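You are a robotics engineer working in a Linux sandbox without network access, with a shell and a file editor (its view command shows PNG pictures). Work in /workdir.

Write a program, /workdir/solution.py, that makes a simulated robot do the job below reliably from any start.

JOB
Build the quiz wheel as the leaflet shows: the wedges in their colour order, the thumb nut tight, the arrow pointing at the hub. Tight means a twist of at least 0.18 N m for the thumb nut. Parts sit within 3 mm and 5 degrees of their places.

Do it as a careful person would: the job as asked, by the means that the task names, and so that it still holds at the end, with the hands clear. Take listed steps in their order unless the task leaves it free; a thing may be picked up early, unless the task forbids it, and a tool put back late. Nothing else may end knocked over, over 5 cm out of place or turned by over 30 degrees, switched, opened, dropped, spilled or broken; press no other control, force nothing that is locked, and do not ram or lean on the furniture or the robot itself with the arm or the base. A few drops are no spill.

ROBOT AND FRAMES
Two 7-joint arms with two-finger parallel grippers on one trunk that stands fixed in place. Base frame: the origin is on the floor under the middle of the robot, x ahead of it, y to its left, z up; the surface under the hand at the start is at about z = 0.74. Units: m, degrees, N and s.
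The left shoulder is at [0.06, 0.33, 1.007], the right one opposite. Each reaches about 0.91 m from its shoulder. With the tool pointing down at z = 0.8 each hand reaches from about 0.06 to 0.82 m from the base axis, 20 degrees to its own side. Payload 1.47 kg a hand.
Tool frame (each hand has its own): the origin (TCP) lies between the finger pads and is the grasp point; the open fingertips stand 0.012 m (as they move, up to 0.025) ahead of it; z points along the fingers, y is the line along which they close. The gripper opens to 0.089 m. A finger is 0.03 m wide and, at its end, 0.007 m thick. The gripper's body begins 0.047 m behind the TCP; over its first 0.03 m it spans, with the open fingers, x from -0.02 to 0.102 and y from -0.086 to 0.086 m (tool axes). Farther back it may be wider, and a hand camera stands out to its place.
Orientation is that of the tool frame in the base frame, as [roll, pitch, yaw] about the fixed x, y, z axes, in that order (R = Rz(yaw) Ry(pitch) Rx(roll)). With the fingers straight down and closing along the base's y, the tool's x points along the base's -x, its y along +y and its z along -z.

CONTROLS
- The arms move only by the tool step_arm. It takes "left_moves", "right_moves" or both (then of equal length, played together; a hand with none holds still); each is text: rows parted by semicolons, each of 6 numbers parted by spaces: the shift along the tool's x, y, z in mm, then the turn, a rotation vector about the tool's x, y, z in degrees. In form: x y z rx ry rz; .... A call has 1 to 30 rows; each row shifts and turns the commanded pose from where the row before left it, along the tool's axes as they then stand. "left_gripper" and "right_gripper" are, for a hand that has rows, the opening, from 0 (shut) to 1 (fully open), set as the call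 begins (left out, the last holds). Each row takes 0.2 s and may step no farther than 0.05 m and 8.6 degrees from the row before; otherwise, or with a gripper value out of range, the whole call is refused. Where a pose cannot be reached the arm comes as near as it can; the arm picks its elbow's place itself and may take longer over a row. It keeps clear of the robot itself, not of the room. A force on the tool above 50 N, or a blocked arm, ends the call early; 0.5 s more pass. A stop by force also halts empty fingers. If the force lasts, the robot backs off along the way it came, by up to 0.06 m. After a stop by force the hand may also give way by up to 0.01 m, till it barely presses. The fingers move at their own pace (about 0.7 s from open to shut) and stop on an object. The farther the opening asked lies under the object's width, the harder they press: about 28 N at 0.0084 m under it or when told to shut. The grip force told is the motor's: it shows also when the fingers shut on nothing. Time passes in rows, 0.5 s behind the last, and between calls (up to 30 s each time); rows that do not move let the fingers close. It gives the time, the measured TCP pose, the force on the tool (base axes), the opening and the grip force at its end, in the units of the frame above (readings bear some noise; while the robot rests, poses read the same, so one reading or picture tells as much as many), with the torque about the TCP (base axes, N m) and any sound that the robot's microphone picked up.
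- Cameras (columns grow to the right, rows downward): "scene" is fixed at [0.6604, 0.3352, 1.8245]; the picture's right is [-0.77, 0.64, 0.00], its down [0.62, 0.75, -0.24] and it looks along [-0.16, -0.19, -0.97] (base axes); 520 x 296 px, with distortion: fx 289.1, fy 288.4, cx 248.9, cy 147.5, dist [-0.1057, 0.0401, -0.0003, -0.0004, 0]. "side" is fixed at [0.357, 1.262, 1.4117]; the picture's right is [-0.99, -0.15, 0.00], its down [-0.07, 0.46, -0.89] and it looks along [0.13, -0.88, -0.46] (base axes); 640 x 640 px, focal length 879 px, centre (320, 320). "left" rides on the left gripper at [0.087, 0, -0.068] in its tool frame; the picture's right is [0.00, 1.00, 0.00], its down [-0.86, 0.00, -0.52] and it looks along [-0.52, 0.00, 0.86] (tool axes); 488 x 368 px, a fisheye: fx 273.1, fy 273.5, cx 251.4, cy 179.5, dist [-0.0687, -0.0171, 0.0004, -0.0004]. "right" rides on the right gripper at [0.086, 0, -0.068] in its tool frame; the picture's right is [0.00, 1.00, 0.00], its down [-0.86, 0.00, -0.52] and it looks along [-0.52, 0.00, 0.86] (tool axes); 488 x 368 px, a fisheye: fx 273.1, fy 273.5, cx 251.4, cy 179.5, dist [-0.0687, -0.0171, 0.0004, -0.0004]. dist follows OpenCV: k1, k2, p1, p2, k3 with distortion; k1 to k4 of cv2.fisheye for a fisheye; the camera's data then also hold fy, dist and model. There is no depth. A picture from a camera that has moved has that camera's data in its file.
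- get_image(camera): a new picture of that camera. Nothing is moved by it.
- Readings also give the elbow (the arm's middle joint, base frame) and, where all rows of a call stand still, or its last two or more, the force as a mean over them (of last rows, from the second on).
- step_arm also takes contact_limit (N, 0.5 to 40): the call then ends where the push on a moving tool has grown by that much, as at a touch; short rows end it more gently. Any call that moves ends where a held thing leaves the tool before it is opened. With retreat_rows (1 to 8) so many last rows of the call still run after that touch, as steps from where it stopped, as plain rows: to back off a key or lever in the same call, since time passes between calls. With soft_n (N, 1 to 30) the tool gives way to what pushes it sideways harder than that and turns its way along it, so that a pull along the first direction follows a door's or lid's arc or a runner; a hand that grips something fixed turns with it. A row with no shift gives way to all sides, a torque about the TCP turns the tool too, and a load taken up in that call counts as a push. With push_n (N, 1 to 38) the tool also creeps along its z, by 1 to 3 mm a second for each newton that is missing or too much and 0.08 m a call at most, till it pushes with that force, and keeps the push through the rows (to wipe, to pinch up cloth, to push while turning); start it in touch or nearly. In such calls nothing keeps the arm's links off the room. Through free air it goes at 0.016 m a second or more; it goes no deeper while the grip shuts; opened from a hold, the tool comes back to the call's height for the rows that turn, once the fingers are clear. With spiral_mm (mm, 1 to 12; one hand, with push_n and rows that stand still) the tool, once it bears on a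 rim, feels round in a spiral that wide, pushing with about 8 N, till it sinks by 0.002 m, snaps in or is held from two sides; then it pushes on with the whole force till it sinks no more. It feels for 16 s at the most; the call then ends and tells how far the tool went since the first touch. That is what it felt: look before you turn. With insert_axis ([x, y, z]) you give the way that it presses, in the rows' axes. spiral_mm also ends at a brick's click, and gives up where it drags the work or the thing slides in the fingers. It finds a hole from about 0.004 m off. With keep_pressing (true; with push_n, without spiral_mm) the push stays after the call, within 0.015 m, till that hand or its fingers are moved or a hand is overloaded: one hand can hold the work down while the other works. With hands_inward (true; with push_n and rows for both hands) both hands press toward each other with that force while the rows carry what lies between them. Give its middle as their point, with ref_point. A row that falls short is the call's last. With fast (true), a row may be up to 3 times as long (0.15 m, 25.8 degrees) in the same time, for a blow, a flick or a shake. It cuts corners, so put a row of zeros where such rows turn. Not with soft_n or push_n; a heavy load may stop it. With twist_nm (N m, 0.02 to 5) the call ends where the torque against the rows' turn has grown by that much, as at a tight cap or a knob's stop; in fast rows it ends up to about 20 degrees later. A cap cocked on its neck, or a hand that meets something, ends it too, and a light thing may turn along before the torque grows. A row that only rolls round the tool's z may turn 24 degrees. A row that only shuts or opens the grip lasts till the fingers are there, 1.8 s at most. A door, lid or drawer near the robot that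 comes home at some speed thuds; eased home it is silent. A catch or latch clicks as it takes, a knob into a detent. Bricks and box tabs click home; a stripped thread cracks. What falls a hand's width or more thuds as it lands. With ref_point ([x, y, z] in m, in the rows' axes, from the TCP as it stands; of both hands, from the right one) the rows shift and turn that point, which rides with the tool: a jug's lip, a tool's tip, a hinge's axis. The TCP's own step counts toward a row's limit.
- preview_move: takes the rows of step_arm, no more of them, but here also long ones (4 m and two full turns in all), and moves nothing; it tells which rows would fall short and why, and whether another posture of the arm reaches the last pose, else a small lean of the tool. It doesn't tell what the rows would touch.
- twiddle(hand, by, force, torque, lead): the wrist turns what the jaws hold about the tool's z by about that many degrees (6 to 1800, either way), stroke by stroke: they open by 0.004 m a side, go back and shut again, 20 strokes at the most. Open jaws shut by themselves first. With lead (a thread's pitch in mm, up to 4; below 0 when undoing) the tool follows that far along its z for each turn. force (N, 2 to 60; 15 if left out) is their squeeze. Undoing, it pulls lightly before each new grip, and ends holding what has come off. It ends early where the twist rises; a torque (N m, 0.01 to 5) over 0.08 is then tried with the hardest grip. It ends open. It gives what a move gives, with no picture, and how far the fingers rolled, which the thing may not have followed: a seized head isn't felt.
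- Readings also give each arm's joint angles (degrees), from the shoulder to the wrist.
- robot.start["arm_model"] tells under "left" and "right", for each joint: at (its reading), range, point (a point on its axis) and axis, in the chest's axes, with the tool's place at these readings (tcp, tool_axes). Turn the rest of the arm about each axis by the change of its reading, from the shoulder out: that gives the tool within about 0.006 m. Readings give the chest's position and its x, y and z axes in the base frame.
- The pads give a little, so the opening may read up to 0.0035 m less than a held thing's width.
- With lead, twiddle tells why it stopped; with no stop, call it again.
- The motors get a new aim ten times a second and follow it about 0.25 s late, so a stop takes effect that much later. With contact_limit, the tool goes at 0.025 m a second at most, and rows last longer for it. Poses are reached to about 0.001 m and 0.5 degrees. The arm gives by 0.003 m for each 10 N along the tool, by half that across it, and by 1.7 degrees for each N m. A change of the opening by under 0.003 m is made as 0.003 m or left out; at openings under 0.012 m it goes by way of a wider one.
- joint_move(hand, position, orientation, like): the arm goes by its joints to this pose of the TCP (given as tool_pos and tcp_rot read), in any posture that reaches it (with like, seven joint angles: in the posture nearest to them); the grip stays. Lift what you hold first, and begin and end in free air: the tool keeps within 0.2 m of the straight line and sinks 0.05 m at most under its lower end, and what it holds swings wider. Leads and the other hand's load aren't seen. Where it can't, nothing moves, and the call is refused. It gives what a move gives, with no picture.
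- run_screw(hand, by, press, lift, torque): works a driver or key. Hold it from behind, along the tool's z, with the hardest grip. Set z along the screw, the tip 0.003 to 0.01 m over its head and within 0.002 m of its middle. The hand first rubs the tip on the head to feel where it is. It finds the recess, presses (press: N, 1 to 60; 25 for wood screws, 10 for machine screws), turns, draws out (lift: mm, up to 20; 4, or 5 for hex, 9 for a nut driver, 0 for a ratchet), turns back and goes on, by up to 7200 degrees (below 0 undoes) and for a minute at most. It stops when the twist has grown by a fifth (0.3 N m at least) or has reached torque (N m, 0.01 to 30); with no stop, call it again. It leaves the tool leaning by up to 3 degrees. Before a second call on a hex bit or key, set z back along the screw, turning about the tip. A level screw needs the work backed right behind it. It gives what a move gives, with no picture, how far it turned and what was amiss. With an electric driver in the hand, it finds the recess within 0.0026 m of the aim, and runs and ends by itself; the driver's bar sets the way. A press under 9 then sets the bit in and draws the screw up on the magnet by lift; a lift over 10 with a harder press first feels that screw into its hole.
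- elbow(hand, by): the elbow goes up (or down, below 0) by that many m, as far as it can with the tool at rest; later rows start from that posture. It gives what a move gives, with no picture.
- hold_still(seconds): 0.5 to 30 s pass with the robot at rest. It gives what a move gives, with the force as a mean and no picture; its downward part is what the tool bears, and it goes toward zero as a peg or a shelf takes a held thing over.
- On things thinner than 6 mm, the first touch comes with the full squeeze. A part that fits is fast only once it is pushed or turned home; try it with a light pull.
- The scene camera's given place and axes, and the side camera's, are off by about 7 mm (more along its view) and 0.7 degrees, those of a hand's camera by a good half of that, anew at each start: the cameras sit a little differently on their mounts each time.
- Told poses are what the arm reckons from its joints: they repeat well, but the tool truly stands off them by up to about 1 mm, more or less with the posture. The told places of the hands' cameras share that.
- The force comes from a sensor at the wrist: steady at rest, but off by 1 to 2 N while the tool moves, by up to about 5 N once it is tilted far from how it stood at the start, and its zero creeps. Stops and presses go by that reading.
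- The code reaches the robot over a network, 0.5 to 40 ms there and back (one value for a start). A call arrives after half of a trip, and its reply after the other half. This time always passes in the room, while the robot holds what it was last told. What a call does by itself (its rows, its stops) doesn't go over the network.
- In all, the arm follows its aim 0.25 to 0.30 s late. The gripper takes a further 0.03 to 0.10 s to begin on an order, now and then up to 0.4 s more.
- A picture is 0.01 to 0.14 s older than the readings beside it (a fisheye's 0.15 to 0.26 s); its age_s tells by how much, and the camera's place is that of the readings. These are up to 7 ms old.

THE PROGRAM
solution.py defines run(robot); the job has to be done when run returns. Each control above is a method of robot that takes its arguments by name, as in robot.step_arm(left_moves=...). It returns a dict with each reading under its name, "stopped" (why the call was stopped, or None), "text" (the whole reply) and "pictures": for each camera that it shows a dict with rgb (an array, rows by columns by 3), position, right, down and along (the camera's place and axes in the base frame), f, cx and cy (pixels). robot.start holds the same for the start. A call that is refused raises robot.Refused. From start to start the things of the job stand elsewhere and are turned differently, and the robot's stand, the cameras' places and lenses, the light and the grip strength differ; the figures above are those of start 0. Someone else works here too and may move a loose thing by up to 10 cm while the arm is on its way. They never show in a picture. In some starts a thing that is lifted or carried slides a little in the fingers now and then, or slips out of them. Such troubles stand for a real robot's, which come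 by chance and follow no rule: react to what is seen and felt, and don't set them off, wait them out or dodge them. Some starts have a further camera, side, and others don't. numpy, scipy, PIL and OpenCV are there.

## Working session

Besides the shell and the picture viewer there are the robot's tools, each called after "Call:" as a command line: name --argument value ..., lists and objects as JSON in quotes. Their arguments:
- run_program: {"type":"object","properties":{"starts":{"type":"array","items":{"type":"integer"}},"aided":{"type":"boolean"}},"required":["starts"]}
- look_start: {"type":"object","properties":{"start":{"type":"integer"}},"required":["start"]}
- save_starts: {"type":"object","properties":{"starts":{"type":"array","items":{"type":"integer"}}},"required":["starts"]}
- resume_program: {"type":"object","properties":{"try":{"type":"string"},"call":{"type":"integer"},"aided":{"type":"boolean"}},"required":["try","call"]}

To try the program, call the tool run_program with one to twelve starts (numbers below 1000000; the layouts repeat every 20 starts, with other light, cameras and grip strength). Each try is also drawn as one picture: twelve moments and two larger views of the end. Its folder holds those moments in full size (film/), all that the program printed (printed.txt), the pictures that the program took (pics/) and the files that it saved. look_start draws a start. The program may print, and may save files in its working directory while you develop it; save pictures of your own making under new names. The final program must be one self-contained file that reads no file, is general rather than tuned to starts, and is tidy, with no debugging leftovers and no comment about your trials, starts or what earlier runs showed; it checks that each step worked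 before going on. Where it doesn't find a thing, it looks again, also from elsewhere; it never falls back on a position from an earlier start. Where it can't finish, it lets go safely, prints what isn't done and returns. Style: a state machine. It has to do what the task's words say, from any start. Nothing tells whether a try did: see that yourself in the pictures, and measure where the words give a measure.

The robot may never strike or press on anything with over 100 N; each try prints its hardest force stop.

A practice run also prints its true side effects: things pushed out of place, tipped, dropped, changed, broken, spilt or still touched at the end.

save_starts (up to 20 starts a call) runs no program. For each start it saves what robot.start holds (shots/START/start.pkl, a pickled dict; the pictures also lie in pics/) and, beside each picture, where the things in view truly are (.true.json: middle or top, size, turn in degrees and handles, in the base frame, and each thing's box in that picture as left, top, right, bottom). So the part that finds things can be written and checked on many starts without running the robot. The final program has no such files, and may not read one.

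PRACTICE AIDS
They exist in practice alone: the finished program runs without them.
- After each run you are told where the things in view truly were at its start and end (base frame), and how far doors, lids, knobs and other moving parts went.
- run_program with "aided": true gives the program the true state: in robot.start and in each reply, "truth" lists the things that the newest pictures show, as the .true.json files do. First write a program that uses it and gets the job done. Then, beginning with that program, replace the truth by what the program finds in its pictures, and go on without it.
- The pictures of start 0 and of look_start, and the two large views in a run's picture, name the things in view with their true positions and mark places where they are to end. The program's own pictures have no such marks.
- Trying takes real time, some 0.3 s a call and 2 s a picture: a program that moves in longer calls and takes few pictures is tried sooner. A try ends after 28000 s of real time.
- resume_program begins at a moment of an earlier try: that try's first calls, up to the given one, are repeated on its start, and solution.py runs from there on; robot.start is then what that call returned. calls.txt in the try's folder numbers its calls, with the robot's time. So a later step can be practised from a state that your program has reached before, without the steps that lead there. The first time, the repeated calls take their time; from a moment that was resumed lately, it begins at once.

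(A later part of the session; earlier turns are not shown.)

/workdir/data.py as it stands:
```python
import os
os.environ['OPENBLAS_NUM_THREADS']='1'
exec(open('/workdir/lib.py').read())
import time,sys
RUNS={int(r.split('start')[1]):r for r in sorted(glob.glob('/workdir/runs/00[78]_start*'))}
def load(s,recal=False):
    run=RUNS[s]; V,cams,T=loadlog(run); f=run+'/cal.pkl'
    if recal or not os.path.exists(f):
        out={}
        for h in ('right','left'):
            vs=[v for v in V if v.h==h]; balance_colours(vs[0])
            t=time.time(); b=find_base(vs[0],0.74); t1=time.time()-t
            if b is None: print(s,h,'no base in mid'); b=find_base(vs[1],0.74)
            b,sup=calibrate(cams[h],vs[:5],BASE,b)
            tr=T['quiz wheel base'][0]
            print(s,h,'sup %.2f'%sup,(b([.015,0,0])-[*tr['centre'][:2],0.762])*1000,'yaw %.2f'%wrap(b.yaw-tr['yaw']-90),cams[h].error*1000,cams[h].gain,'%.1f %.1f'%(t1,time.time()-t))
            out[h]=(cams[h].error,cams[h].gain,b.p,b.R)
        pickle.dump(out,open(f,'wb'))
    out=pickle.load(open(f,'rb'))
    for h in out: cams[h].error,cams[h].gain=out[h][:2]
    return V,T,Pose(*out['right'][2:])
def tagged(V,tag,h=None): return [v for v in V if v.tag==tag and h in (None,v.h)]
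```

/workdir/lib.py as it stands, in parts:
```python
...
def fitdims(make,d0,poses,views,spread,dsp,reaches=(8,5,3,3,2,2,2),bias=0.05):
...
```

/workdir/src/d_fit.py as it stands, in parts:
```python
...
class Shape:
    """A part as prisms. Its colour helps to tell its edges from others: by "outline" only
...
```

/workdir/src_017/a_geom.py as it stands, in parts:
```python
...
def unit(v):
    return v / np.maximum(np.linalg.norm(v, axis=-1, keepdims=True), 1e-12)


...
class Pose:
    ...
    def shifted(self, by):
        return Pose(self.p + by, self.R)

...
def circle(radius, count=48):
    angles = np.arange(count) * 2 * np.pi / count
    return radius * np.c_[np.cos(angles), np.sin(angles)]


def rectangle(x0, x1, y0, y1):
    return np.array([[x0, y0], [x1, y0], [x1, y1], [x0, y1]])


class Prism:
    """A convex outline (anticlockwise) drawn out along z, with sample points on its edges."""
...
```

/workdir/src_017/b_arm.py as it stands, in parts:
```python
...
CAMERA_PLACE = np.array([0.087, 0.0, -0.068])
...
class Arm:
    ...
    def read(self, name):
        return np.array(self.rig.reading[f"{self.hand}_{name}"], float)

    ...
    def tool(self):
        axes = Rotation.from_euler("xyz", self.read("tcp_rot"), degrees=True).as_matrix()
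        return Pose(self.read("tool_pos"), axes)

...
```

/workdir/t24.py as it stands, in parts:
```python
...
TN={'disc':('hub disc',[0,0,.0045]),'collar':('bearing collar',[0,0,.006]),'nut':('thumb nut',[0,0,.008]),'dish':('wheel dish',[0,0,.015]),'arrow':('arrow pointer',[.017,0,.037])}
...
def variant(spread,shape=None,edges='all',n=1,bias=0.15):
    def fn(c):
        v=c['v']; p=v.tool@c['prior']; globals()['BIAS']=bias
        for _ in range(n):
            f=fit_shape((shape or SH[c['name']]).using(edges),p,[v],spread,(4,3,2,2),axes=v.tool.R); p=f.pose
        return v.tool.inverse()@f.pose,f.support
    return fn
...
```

View /workdir/v/a.png

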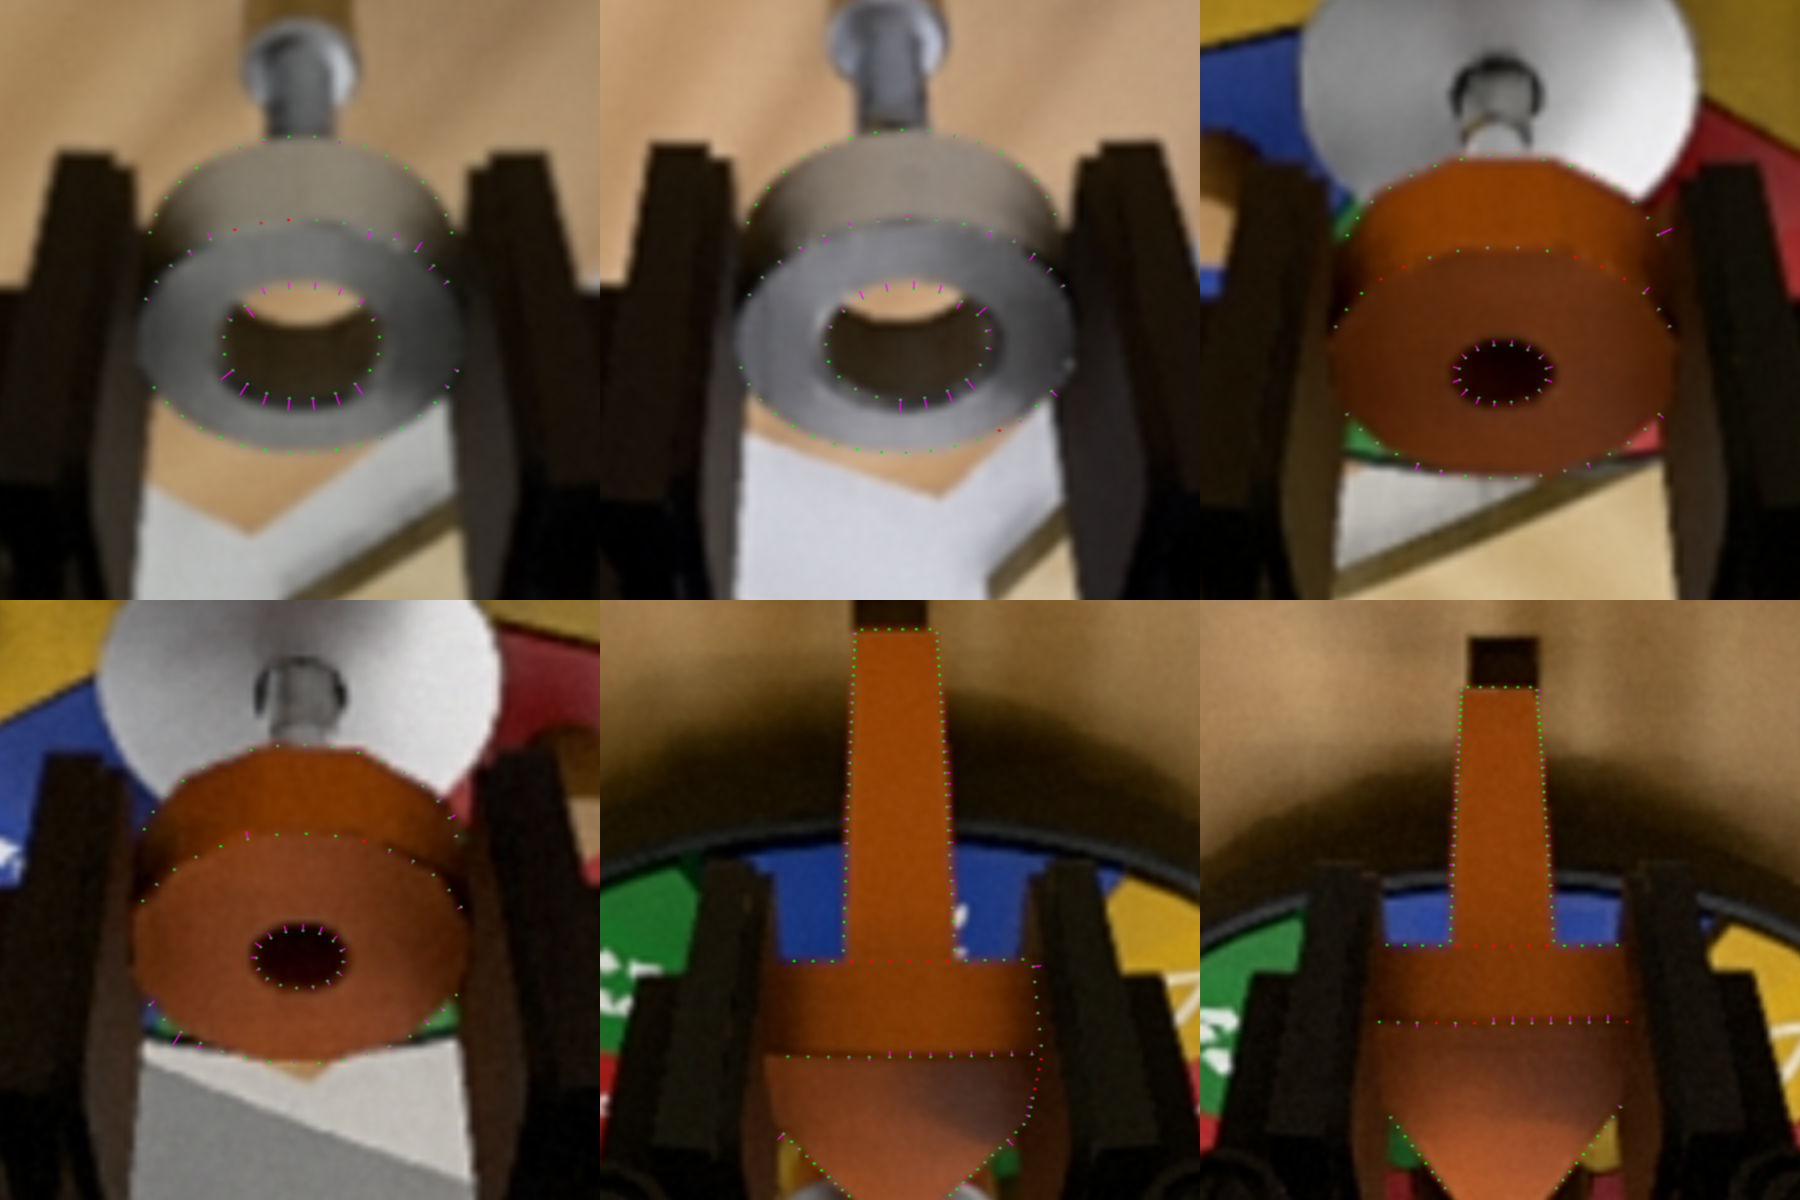

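```bash
cd /workdir; sed -n '/^def fitdims/,$p' lib.py; cat > t26.py <<'EOF'
__name__='x'; exec(open('t24.py').read())
def go(name,make,d0,dsp):
    cs=[c for c in C if c['name']==name]; poses=[]
    for c in cs:
        p,_=variant([.005,.0005,.005,1,2,3])(c); e=c['true']-p(TN[name][1]); ray=unit(p(TN[name][1])-CAMERA_PLACE)
        poses.append(c['v'].tool@p.shifted(ray*(e@ray)))
    print(name,fitdims(make,np.array(d0)/1000,poses,[[c['v']] for c in cs],[.0004]*3+[2,2,2],np.array(dsp)/1000,reaches=(3,3,2,2,2)))
go('collar',lambda d:Shape([Prism(circle(d[0],40),0.006-d[2]/2,0.006+d[2]/2),Prism(circle(d[1],20),0,0.006+d[2]/2,hole=True)],'pale','all'),[15,7.5,12],[1,1,.3])
go('nut',lambda d:Shape([Prism(circle(d[0],40),d[2],0.016),Prism(circle(d[1],16),0,0.016,hole=True)],'orange','all'),[15.6,4.3,4],[1,1,1])
go('disc',lambda d:Shape([Prism(circle(d[0],40),0,0.009),Prism(circle(d[1],20),0,0.009,hole=True)],'steel','all'),[22.9,4.6],[1,1])
go('arrow',lambda d:Shape([Prism(rectangle(-d[0],d[0],-d[0],d[0]),0,d[1]),Prism(np.array([[-d[2],-d[3]],[d[4],-d[3]],[d[5],0],[d[4],d[3]],[-d[2],d[3]]]),d[1],.074)],'orange','all'),[6,62,8,14,6,42],[.5,1,1,.2,1,1])
EOF
python3 t26.py 2>&1 | cut -c1-300 | tail -20
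```

```text
def fitdims(make,d0,poses,views,spread,dsp,reaches=(8,5,3,3,2,2,2),bias=0.05):
    "joint fit of dims (mm) and poses; make(d,i)"
    from scipy.spatial import cKDTree
    nd=len(d0); n=len(poses); x=np.r_[np.zeros(6*n),np.array(d0)/1000,0]; prior=x.copy()
    sp=np.r_[list(np.r_[spread[:3],np.radians(spread[3:])])*n,np.ones(nd)*dsp/1000,bias]
    for reach in reaches:
        M=[];D=[]
        for i,g in enumerate(poses):
            sh=make(x[6*n:-1],i); ms=match_edges(sh,g.nudged(x[6*i:6*i+6]),views,reach,())
            allp=lambda s:np.vstack([np.c_[p.points,p.faces+100*k] for k,p in enumerate(s.prisms)])
            A=allp(sh); tg=np.vstack([p.tangents for p in sh.prisms]); J=[]
            for e in np.eye(nd):
                B=allp(make(x[6*n:-1]+e*1e-5,i)); dd=B[cKDTree(B).query(A)[1],:3]-A[:,:3]; J.append((dd-tg*(dd*tg).sum(1)[:,None])/1e-5)
            J=np.stack(J,2); tr=cKDTree(A[:,:3])
            M+=[(i,m,J[tr.query(m[1])[1]]) for m in ms]
        dc=x[6*n:-1].copy()
        res=lambda v:np.concatenate([((m[0].project(poses[i].nudged(v[6*i:6*i+6])(m[1]+J@(v[6*n:-1]-dc)))-m[2])*m[3]).sum(1)+v[-1] for i,m,J in M])
        w=np.concatenate([m[4] for i,m,J in M]); x=solve(res,w,x,prior,sp,reach/2)
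    r=res(x); print('dims',x[6*n:-1]*1000,'bias',round(x[-1],2),'sup',(w*(abs(r)<1)).mean().round(2),'mad',np.median(abs(r)).round(2))
    return x[6*n:-1],[g.nudged(x[6*i:6*i+6]) for i,g in enumerate(poses)]
Traceback (most recent call last):
  File "/workdir/t26.py", line 8, in <module>
    go('collar',lambda d:Shape([Prism(circle(d[0],40),0.006-d[2]/2,0.006+d[2]/2),Prism(circle(d[1],20),0,0.006+d[2]/2,hole=True)],'pale','all'),[15,7.5,12],[1,1,.3])
    ~~^^^^^^^^^^^^^^^^^^^^^^^^^^^^^^^^^^^^^^^^^^^^^^^^^^^^^^^^^^^^^^^^^^^^^^^^^^^^^^^^^^^^^^^^^^^^^^^^^^^^^^^^^^^^^^^^^^^^^^^^^^^^^^^^^^^^^^^^^^^^^^^^^^^^^^^^^^^^^^^
  File "/workdir/t26.py", line 7, in go
    print(name,fitdims(make,np.array(d0)/1000,poses,[[c['v']] for c in cs],[.0004]*3+[2,2,2],np.array(dsp)/1000,reaches=(3,3,2,2,2)))
               ~~~~~~~^^^^^^^^^^^^^^^^^^^^^^^^^^^^^^^^^^^^^^^^^^^^^^^^^^^^^^^^^^^^^^^^^^^^^^^^^^^^^^^^^^^^^^^^^^^^^^^^^^^^^^^^^^^^^^
  File "<string>", line 42, in fitdims
TypeError: <lambda>() takes 1 positional argument but 2 were given
```

```bash
cd /workdir; ls; wc -l src/*.py
```

```text
__pycache__
build.sh
data.py
dev_collect.py
dev_hook.py
dev_resume.py
dev_run.py
dev_x.py
e.py
e1.py
ed.py
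kin.py
lib.py
mkres.py
o9.txt
off.py
pics
runs
shots
sm.py
snap.py
solution.py
src
src_017
start0
t1.py
t10.py
t11.py
t12.py
t13.py
t14.py
t15.py
t16.py
t17.py
t18.py
t19.py
t2.py
t20.py
t21.py
t22.py
t23.py
t24.py
t25.py
t26.py
t3.py
t4.py
t5.py
t6.py
t7.py
t8.py
t9.py
tr.sh
v
vf.py
world.pkl
  154 src/a_geom.py
  200 src/b_arm.py
   95 src/c_view.py
  213 src/d_fit.py
   64 src/e_parts.py
  205 src/f_find.py
  123 src/g_plan.py
  104 src/h_bench.py
  432 src/i_skills.py
  253 src/j_job.py
 1843 total
```

```bash
cd /workdir; cat src/a_geom.py src/b_arm.py src/c_view.py
```

```text
import enum
import functools
import itertools

import cv2
import numpy as np
from scipy import ndimage
from scipy.spatial import cKDTree
from scipy.spatial.transform import Rotation

X, Y, Z = np.eye(3)


# ---------------------------------------------------------------- geometry

def unit(v):
    return v / np.maximum(np.linalg.norm(v, axis=-1, keepdims=True), 1e-12)


def spin(vector):
    """Rotation matrix of a rotation vector in radians."""
    return cv2.Rodrigues(np.asarray(vector, float))[0]


def turn(axis, degrees):
    return spin(np.asarray(axis) * np.radians(degrees))


def spin_of(matrix):
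    return Rotation.from_matrix(matrix).as_rotvec()


def align(a, b):
    """The least rotation that takes direction a to direction b."""
    normal = np.cross(a, b)
    if np.linalg.norm(normal) < 1e-9 and a @ b < 0:
        return turn(unit(np.cross(a, [0.36, 0.48, 0.8])), 180)
    return spin(unit(normal) * np.arctan2(np.linalg.norm(normal), a @ b))


def angle_between(a, b):
    return np.degrees(np.arctan2(np.linalg.norm(np.cross(a, b)), a @ b))


def heading(v):
    return np.degrees(np.arctan2(v[1], v[0]))


def along(degrees):
    return turn(Z, degrees)[:, 0]


def wrap(degrees, period=360):
    return (degrees + period / 2) % period - period / 2


def flat_distance(a, b):
    return np.linalg.norm((np.asarray(a) - np.asarray(b))[..., :2], axis=-1)


class Pose:
    """A rigid placement: position p, and axes as the columns of R."""

    def __init__(self, p=(0, 0, 0), R=np.eye(3)):
        self.p = np.array(p, float)
        self.R = np.array(R, float)

    def __matmul__(self, other):
        return Pose(self.p + self.R @ other.p, self.R @ other.R)

    def __call__(self, points):
        return np.asarray(points) @ self.R.T + self.p

    def inverse(self):
        return Pose(-self.R.T @ self.p, self.R.T)

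    def shifted(self, by):
        return Pose(self.p + by, self.R)

    def nudged(self, step):
        """Shifted by step[:3] and turned about its origin by step[3:], in the outer axes."""
        return Pose(self.p + step[:3], spin(step[3:6]) @ self.R)

    def levelled(self):
        return Pose(self.p, turn(Z, self.yaw))

    def toward(self, other, share):
        return Pose(self.p + share * (other.p - self.p),
                    self.R @ spin(share * spin_of(self.R.T @ other.R)))

    def gap(self, other):
        """Distance in metres and angle in degrees to another pose."""
        return (np.linalg.norm(self.p - other.p),
                np.degrees(np.linalg.norm(spin_of(self.R.T @ other.R))))

    @property
    def yaw(self):
        return heading(self.R[:, 0])

    @property
    def tilt(self):
        return angle_between(self.R[:, 2], Z)


def circle(radius, count=48):
    angles = np.arange(count) * 2 * np.pi / count
    return radius * np.c_[np.cos(angles), np.sin(angles)]


def rectangle(x0, x1, y0, y1):
    return np.array([[x0, y0], [x1, y0], [x1, y1], [x0, y1]])


class Prism:
    """A convex outline (anticlockwise) drawn out along z, with sample points on its edges."""

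    def __init__(self, outline, z0, z1, step=0.002, hole=False):
        outline = np.asarray(outline, float)
        n = len(outline)
        sides = np.roll(outline, -1, 0) - outline
        outward = unit(np.c_[sides[:, 1], -sides[:, 0], np.zeros(n)])
        self.hole, self.height = hole, z1 - z0
        self.normals = np.vstack([outward, Z, -Z])
        self.offsets = np.r_[(outward[:, :2] * outline).sum(1), z1, -z0]
        self.corners = np.vstack([np.c_[outline, np.full(n, z)] for z in (z0, z1)])
        rows = []
        for i in range(n):
            j = (i + 1) % n
            low, high = self.corners[i], self.corners[n + i]
            for a, b, faces in ((high, self.corners[n + j], (i, n)),
                                (low, self.corners[j], (i, n + 1)),
                                (low, high, (i, (i - 1) % n))):
                count = max(1, round(np.linalg.norm(b - a) / step))
                rows += [np.r_[a + (b - a) * (k + 0.5) / count, unit(b - a), faces]
                         for k in range(count)]
        rows = np.array(rows)
        self.points, self.tangents = rows[:, :3], rows[:, 3:6]
        self.faces = rows[:, 6:].astype(int)
        self.bulge = unit(self.normals[self.faces].sum(1))
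        self.on_top = self.faces[:, 1] == n
        self.upright = self.faces[:, 1] < n

    def entry(self, eye, points):
        """Where the rays from eye (0) through the points (1) enter; inf where they miss."""
        rate = (points - eye) @ self.normals.T
        rate[np.abs(rate) < 1e-12] = 1e-12
        t = (self.offsets - self.normals @ eye) / rate
        enter = np.where(rate < 0, t, 0).max(1)
        leave = np.where(rate > 0, t, np.inf).min(1)
        return np.where(enter < leave, enter, np.inf)

    def depth(self, points):
        """How far inside the points are; negative outside."""
        return (self.offsets - points @ self.normals.T).min(-1)


# ---------------------------------------------------------------- the arms

class Setback(Exception):
    """A step did not work out; the state machine may try it again."""


FULL_OPENING = 0.089
STILL = "0 0 0 0 0 0"
FELL_SHORT = "the arm fell short"
DOWN = np.diag([1.0, -1.0, -1.0])
CAMERA_PLACE = np.array([0.087, 0.0, -0.068])
LINE_OF_SIGHT = turn(Y, -24) @ Z        # clear of the fingers, near the picture's middle


def hand_axes(yaw, lean=0.0):
    """Fingers down with the camera toward yaw; lean swings the fingertips that way too."""
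    return turn(Z, yaw) @ DOWN @ turn(Y, lean)


class Rig:
    """The robot and its newest readings."""

    def __init__(self, robot):
        self.robot, self.reading = robot, robot.start

    def call(self, control, **arguments):
        try:
            self.reading = getattr(self.robot, control)(**arguments)
        except self.robot.Refused as refusal:
            raise Setback(f"{control} was refused: {refusal}") from refusal
        return self.reading.get("stopped") or ""


class Arm:
    """One arm: its kinematics, its moves and its camera."""

    def __init__(self, rig, hand):
        self.rig, self.hand, self.camera = rig, hand, Camera()
        start = rig.robot.start
        model = start["arm_model"][hand]
        chest = Pose(start["chest position"], np.array(start["chest axes"]).T)
        self.zero, self.limits = np.array(model["at"]), np.array(model["range"])
        self.pivots = chest(model["point"])
        self.axes = unit(np.array(model["axis"]) @ chest.R.T)
        self.zero_tool = chest @ Pose(model["tcp"], np.array(model["tool_axes"]).T)
        self.shoulder = self.pivots[0]
        self.side = np.sign(self.shoulder[1])
        self.resync()

    def read(self, name):
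        return np.array(self.rig.reading[f"{self.hand}_{name}"], float)

    @property
    def tool(self):
        axes = Rotation.from_euler("xyz", self.read("tcp_rot"), degrees=True).as_matrix()
        return Pose(self.read("tool_pos"), axes)

    @property
    def width(self):
        return float(self.read("grip_width"))

    def bearing(self, point):
        return heading(np.asarray(point) - self.shoulder)

    def forward(self, joints):
        link, pivots, axes = Pose(), [], []
        for pivot, axis, change in zip(self.pivots, self.axes, joints - self.zero):
            pivots.append(link(pivot))
            axes.append(link.R @ axis)
            rotation = turn(axis, change)
            link = link @ Pose(pivot - rotation @ pivot, rotation)
        return link @ self.zero_tool, np.array(pivots), np.array(axes)

    def posture(self, goal):
        """Elbow-up joint angles for a tool pose, or None if it is out of easy reach."""
        first = -self.side * self.bearing(goal.p)
        joints = np.array([first, 10, 5, 110, 0, 60, self.side * self.roll(goal)], float)
        low, high = self.limits.T.copy()
        low[3], low[6], high[6] = 32, -400, 400
        for count in range(60):
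            tool, pivots, axes = self.forward(joints)
            error = np.r_[goal.p - tool.p, 0.3 * spin_of(goal.R @ tool.R.T)]
            if np.linalg.norm(error) < 5e-4 and count > 5:
                joints[6] = wrap(joints[6])
                easy = abs(joints[2]) < 75 and joints[5] > 15 and abs(joints[6]) < 155
                return joints if easy else None
            jacobian = np.vstack([np.cross(axes, tool.p - pivots).T, 0.3 * axes.T])
            if joints[3] >= high[3] and count > 5:
                jacobian[:, 3] = 0
            inverse = jacobian.T @ np.linalg.inv(jacobian @ jacobian.T + 1e-4 * np.eye(6))
            step = np.degrees(inverse @ error)
            joints = np.clip(joints + step * min(1, 20 / np.abs(step).max()), low, high)
        return None

    def roll(self, pose):
        """How far the camera is turned from pointing away from the shoulder."""
        upright = align(pose.R[:, 2], -Z) @ pose.R
        return wrap(heading(upright[:, 0]) - self.bearing(pose.p))

    def line(self, start, goal, step):
        """Poses along a straight line, rolling the way round that the last joint allows."""
        leans = [spin_of(align(-Z, pose.R[:, 2])) for pose in (start, goal)]
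        yaws = [self.bearing(pose.p) + self.roll(pose) for pose in (start, goal)]
        if start.gap(goal)[1] < 20:
            yaws[1] = yaws[0] + wrap(yaws[1] - yaws[0])
        degrees = abs(yaws[1] - yaws[0]) + np.degrees(np.linalg.norm(leans[1] - leans[0]))
        count = int(max(1, np.ceil(start.gap(goal)[0] / step), np.ceil(degrees / 8)))
        return [Pose(start.p + s * (goal.p - start.p),
                     spin(leans[0] + s * (leans[1] - leans[0]))
                     @ hand_axes(yaws[0] + s * (yaws[1] - yaws[0])))
                for s in np.arange(1, count + 1) / count]

    def vantage(self, spot, distance, roll=0.0, lean=0.0):
        """A pose from which the camera sees the spot from that distance. The hand tilts in
        toward the shoulder or out as it must, to stay within reach."""
        bearing, inward = self.bearing(spot), 30 * ramp(flat_distance(spot, self.shoulder), 0.40, 0.18)
        for tilt in sorted(range(-40, 41, 5), key=abs):
            axes = turn(along(bearing + 90), inward + tilt) @ hand_axes(bearing + roll, lean)
            pose = Pose(spot - axes @ (CAMERA_PLACE + distance * LINE_OF_SIGHT), axes)
            if self.posture(pose) is not None:
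                return pose
        raise Setback(f"the {self.hand} hand cannot look at {np.round(spot, 2)}")

    def resync(self):
        """Take the measured pose for the commanded one."""
        self.aim, self.samples = self.tool, 1

    def step(self, rows, opening=None, **options):
        arguments = {f"{self.hand}_moves": ";".join(rows), **options}
        if opening is not None:
            arguments[f"{self.hand}_gripper"] = float(np.clip(opening / FULL_OPENING, 0, 1))
        return self.rig.call("step_arm", **arguments)

    def follow(self, poses, opening=None, **options):
        """Go through the poses. Gives the reason if the robot stopped on the way."""
        for first in range(0, len(poses), 28):
            rows = []
            for pose in poses[first:first + 28]:
                move = self.aim.inverse() @ pose
                rows.append(" ".join(f"{value:.4f}" for value in
                                     np.r_[move.p * 1000, np.degrees(spin_of(move.R))]))
                self.aim = pose
            stopped = self.step(rows + [STILL], opening, **options)
            distance, angle = self.aim.gap(self.tool)
            if stopped or distance > 0.004 or angle > 2.5:
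                self.resync()
                return stopped or FELL_SHORT
            if distance > 0.0015:
                self.samples = 0
            if np.linalg.norm(self.read("force")) < 4:
                self.samples = min(self.samples + 1, 5)
                self.aim = self.aim.toward(self.tool, 1 / self.samples)
        return ""

    def route(self, goals, step):
        """Poses along straight lines from goal to goal."""
        poses = [self.aim]
        for goal in goals:
            if goal is goals[-1] or max(poses[-1].gap(goal)) > 1e-5:
                poses += self.line(poses[-1], goal, step)
        return poses[1:]

    def go(self, *goals, opening=None, step=0.035):
        """Move through free air. An arm that only fell short gets a second try."""
        stopped = self.follow(self.route(goals, step), opening)
        if stopped == FELL_SHORT and self.aim.gap(goals[-1])[0] < 0.02:
            stopped = self.follow(self.route(goals[-1:], step))
        if stopped:
            raise Setback(f"{self.hand} hand: {stopped}")

    def settle(self, goal):
        """Go to a nearby pose, and make up for what the arm lands off it."""
        self.go(goal, step=0.01)
        for _ in range(2):
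            if flat_distance(self.tool.p, goal.p) > 0.0003:
                self.go(self.aim.shifted((goal.p - self.tool.p) * [1, 1, 0]))

    def feel(self, *goals, force=4, step=0.002):
        """Move slowly till the hand meets something; tells whether it did."""
        return bool(self.follow(self.route(goals, step), contact_limit=force))

    def set_opening(self, opening):
        self.step([STILL] * 3, opening)

    def swing_to(self, goal):
        """Go by the joints, high above the table, into the elbow-up posture."""
        orientation = Rotation.from_matrix(goal.R).as_euler("xyz", degrees=True)
        stopped = self.rig.call("joint_move", hand=self.hand, position=goal.p.tolist(),
                                orientation=orientation.tolist(),
                                like=self.posture(goal).tolist())
        self.resync()
        if stopped:
            raise Setback(f"{self.hand} arm: {stopped}")

    def look(self):
        self.rig.call("hold_still", seconds=0.5)
        picture = self.rig.robot.get_image(camera=self.hand)["pictures"][self.hand]
        return View(picture, self.camera, self.tool, self.width)


# ---------------------------------------------------------------- pictures

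class Camera:
    """What is learned about a hand camera: the error of its mount and its colour cast."""

    def __init__(self):
        self.error = np.zeros(6)
        self.gain = np.ones(3)


def finger_tip(width):
    """How far the fingertips stand ahead of the TCP at this opening."""
    return np.sqrt(0.055 ** 2 - (width / 2 - 0.009) ** 2) - 0.030


def finger_blocks(width):
    """The room that fingers and gripper body take up in the hand camera's picture."""
    inner, tip = width / 2, finger_tip(width)
    spans = [(0.0165, inner - 0.0005, inner + 0.009, tip + 0.0015),
             (0.0185, inner - 0.0005, inner + 0.018, tip - 0.019),
             (0.021, max(inner - 0.02, 0.0), inner + 0.04, tip - 0.048)]
    blocks = [Prism(rectangle(-x, x, *sorted((side * y0, side * y1))), -0.1, z, step=1)
              for x, y0, y1, z in spans for side in (-1, 1)]
    return blocks + [Prism(rectangle(-0.04, 0.04, -0.06, 0.06), -0.1, -0.046, step=1)]


class View:
    """One picture of a fisheye hand camera, with the hand's pose and opening. The camera's
    place is reckoned from the hand's, so that what is seen can be reached as it is seen."""

    def __init__(self, picture, camera, tool, width):
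        self.camera, self.tool = camera, tool
        self.raw = picture["rgb"].astype(np.float32)
        axes = np.c_[picture["right"], picture["down"], picture["along"]]
        self.told = Pose(tool(CAMERA_PLACE), Rotation.from_matrix(axes).as_matrix())
        self.focal = np.array([picture["f"], picture.get("fy", picture["f"])])
        self.centre = np.array([picture["cx"], picture["cy"]])
        self.dist = np.r_[np.asarray(picture["dist"], float)[3::-1], 1.0]
        self.fingers = finger_blocks(width)
        self.maps = {}

    @property
    def pose(self):
        return self.told @ Pose().nudged(self.camera.error)

    def project(self, points, pose=None):
        pose = pose or self.pose
        local = (np.asarray(points) - pose.p) @ pose.R
        radius = np.maximum(np.hypot(local[..., 0], local[..., 1]), 1e-9)
        theta = np.minimum(np.arctan2(radius, local[..., 2]), 1.5)
        bent = theta * np.polyval(self.dist, theta ** 2)
        return local[..., :2] * (bent / radius)[..., None] * self.focal + self.centre

    def rays(self, pixels):
        offset = (np.asarray(pixels, float) - self.centre) / self.focal
        table = np.linspace(0, 1.4, 400)
        theta = np.interp(np.linalg.norm(offset, axis=-1),
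                          table * np.polyval(self.dist, table ** 2), table)[..., None]
        return np.concatenate([unit(offset) * np.sin(theta), np.cos(theta)], -1) @ self.pose.R.T

    def on_plane(self, pixels, height):
        rays, eye = self.rays(pixels), self.pose.p
        return eye + rays * (height - eye[2]) / np.minimum(rays[..., 2:], -1e-3)

    def sees(self, points, margin=4):
        """Which points lie in the picture and are not behind the hand itself."""
        pixels = self.project(points)
        size = np.array(self.raw.shape[1::-1])
        good = ((pixels > margin) & (pixels < size - 1 - margin)).all(1)
        good &= np.linalg.norm((pixels - self.centre) / self.focal, axis=1) < 0.86
        to_tool = self.tool.inverse()
        eye, local = to_tool(self.pose.p), to_tool(points)
        for block in self.fingers:
            good &= block.entry(eye, local) > 1
        return good

    def map(self, name):
        """The white-balanced picture ("rgb"), or how much each pixel shows a named colour."""
        if name not in self.maps:
            if name == "rgb":
                self.maps[name] = self.raw * self.camera.gain.astype(np.float32)
            else:
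                self.maps[name] = colour_score(self.map("rgb"), name)
        return self.maps[name]

    def sample(self, name, pixels):
        image = self.map(name)
        pixels = np.asarray(pixels, np.float32)
        if pixels.size == 0:
            return np.zeros(pixels.shape[:-1] + image.shape[2:], np.float32)
        grid = pixels if pixels.ndim == 3 else pixels[None]
        values = cv2.remap(image, grid, None, cv2.INTER_LINEAR, borderMode=cv2.BORDER_REPLICATE)
        return values if pixels.ndim == 3 else values[0]
```

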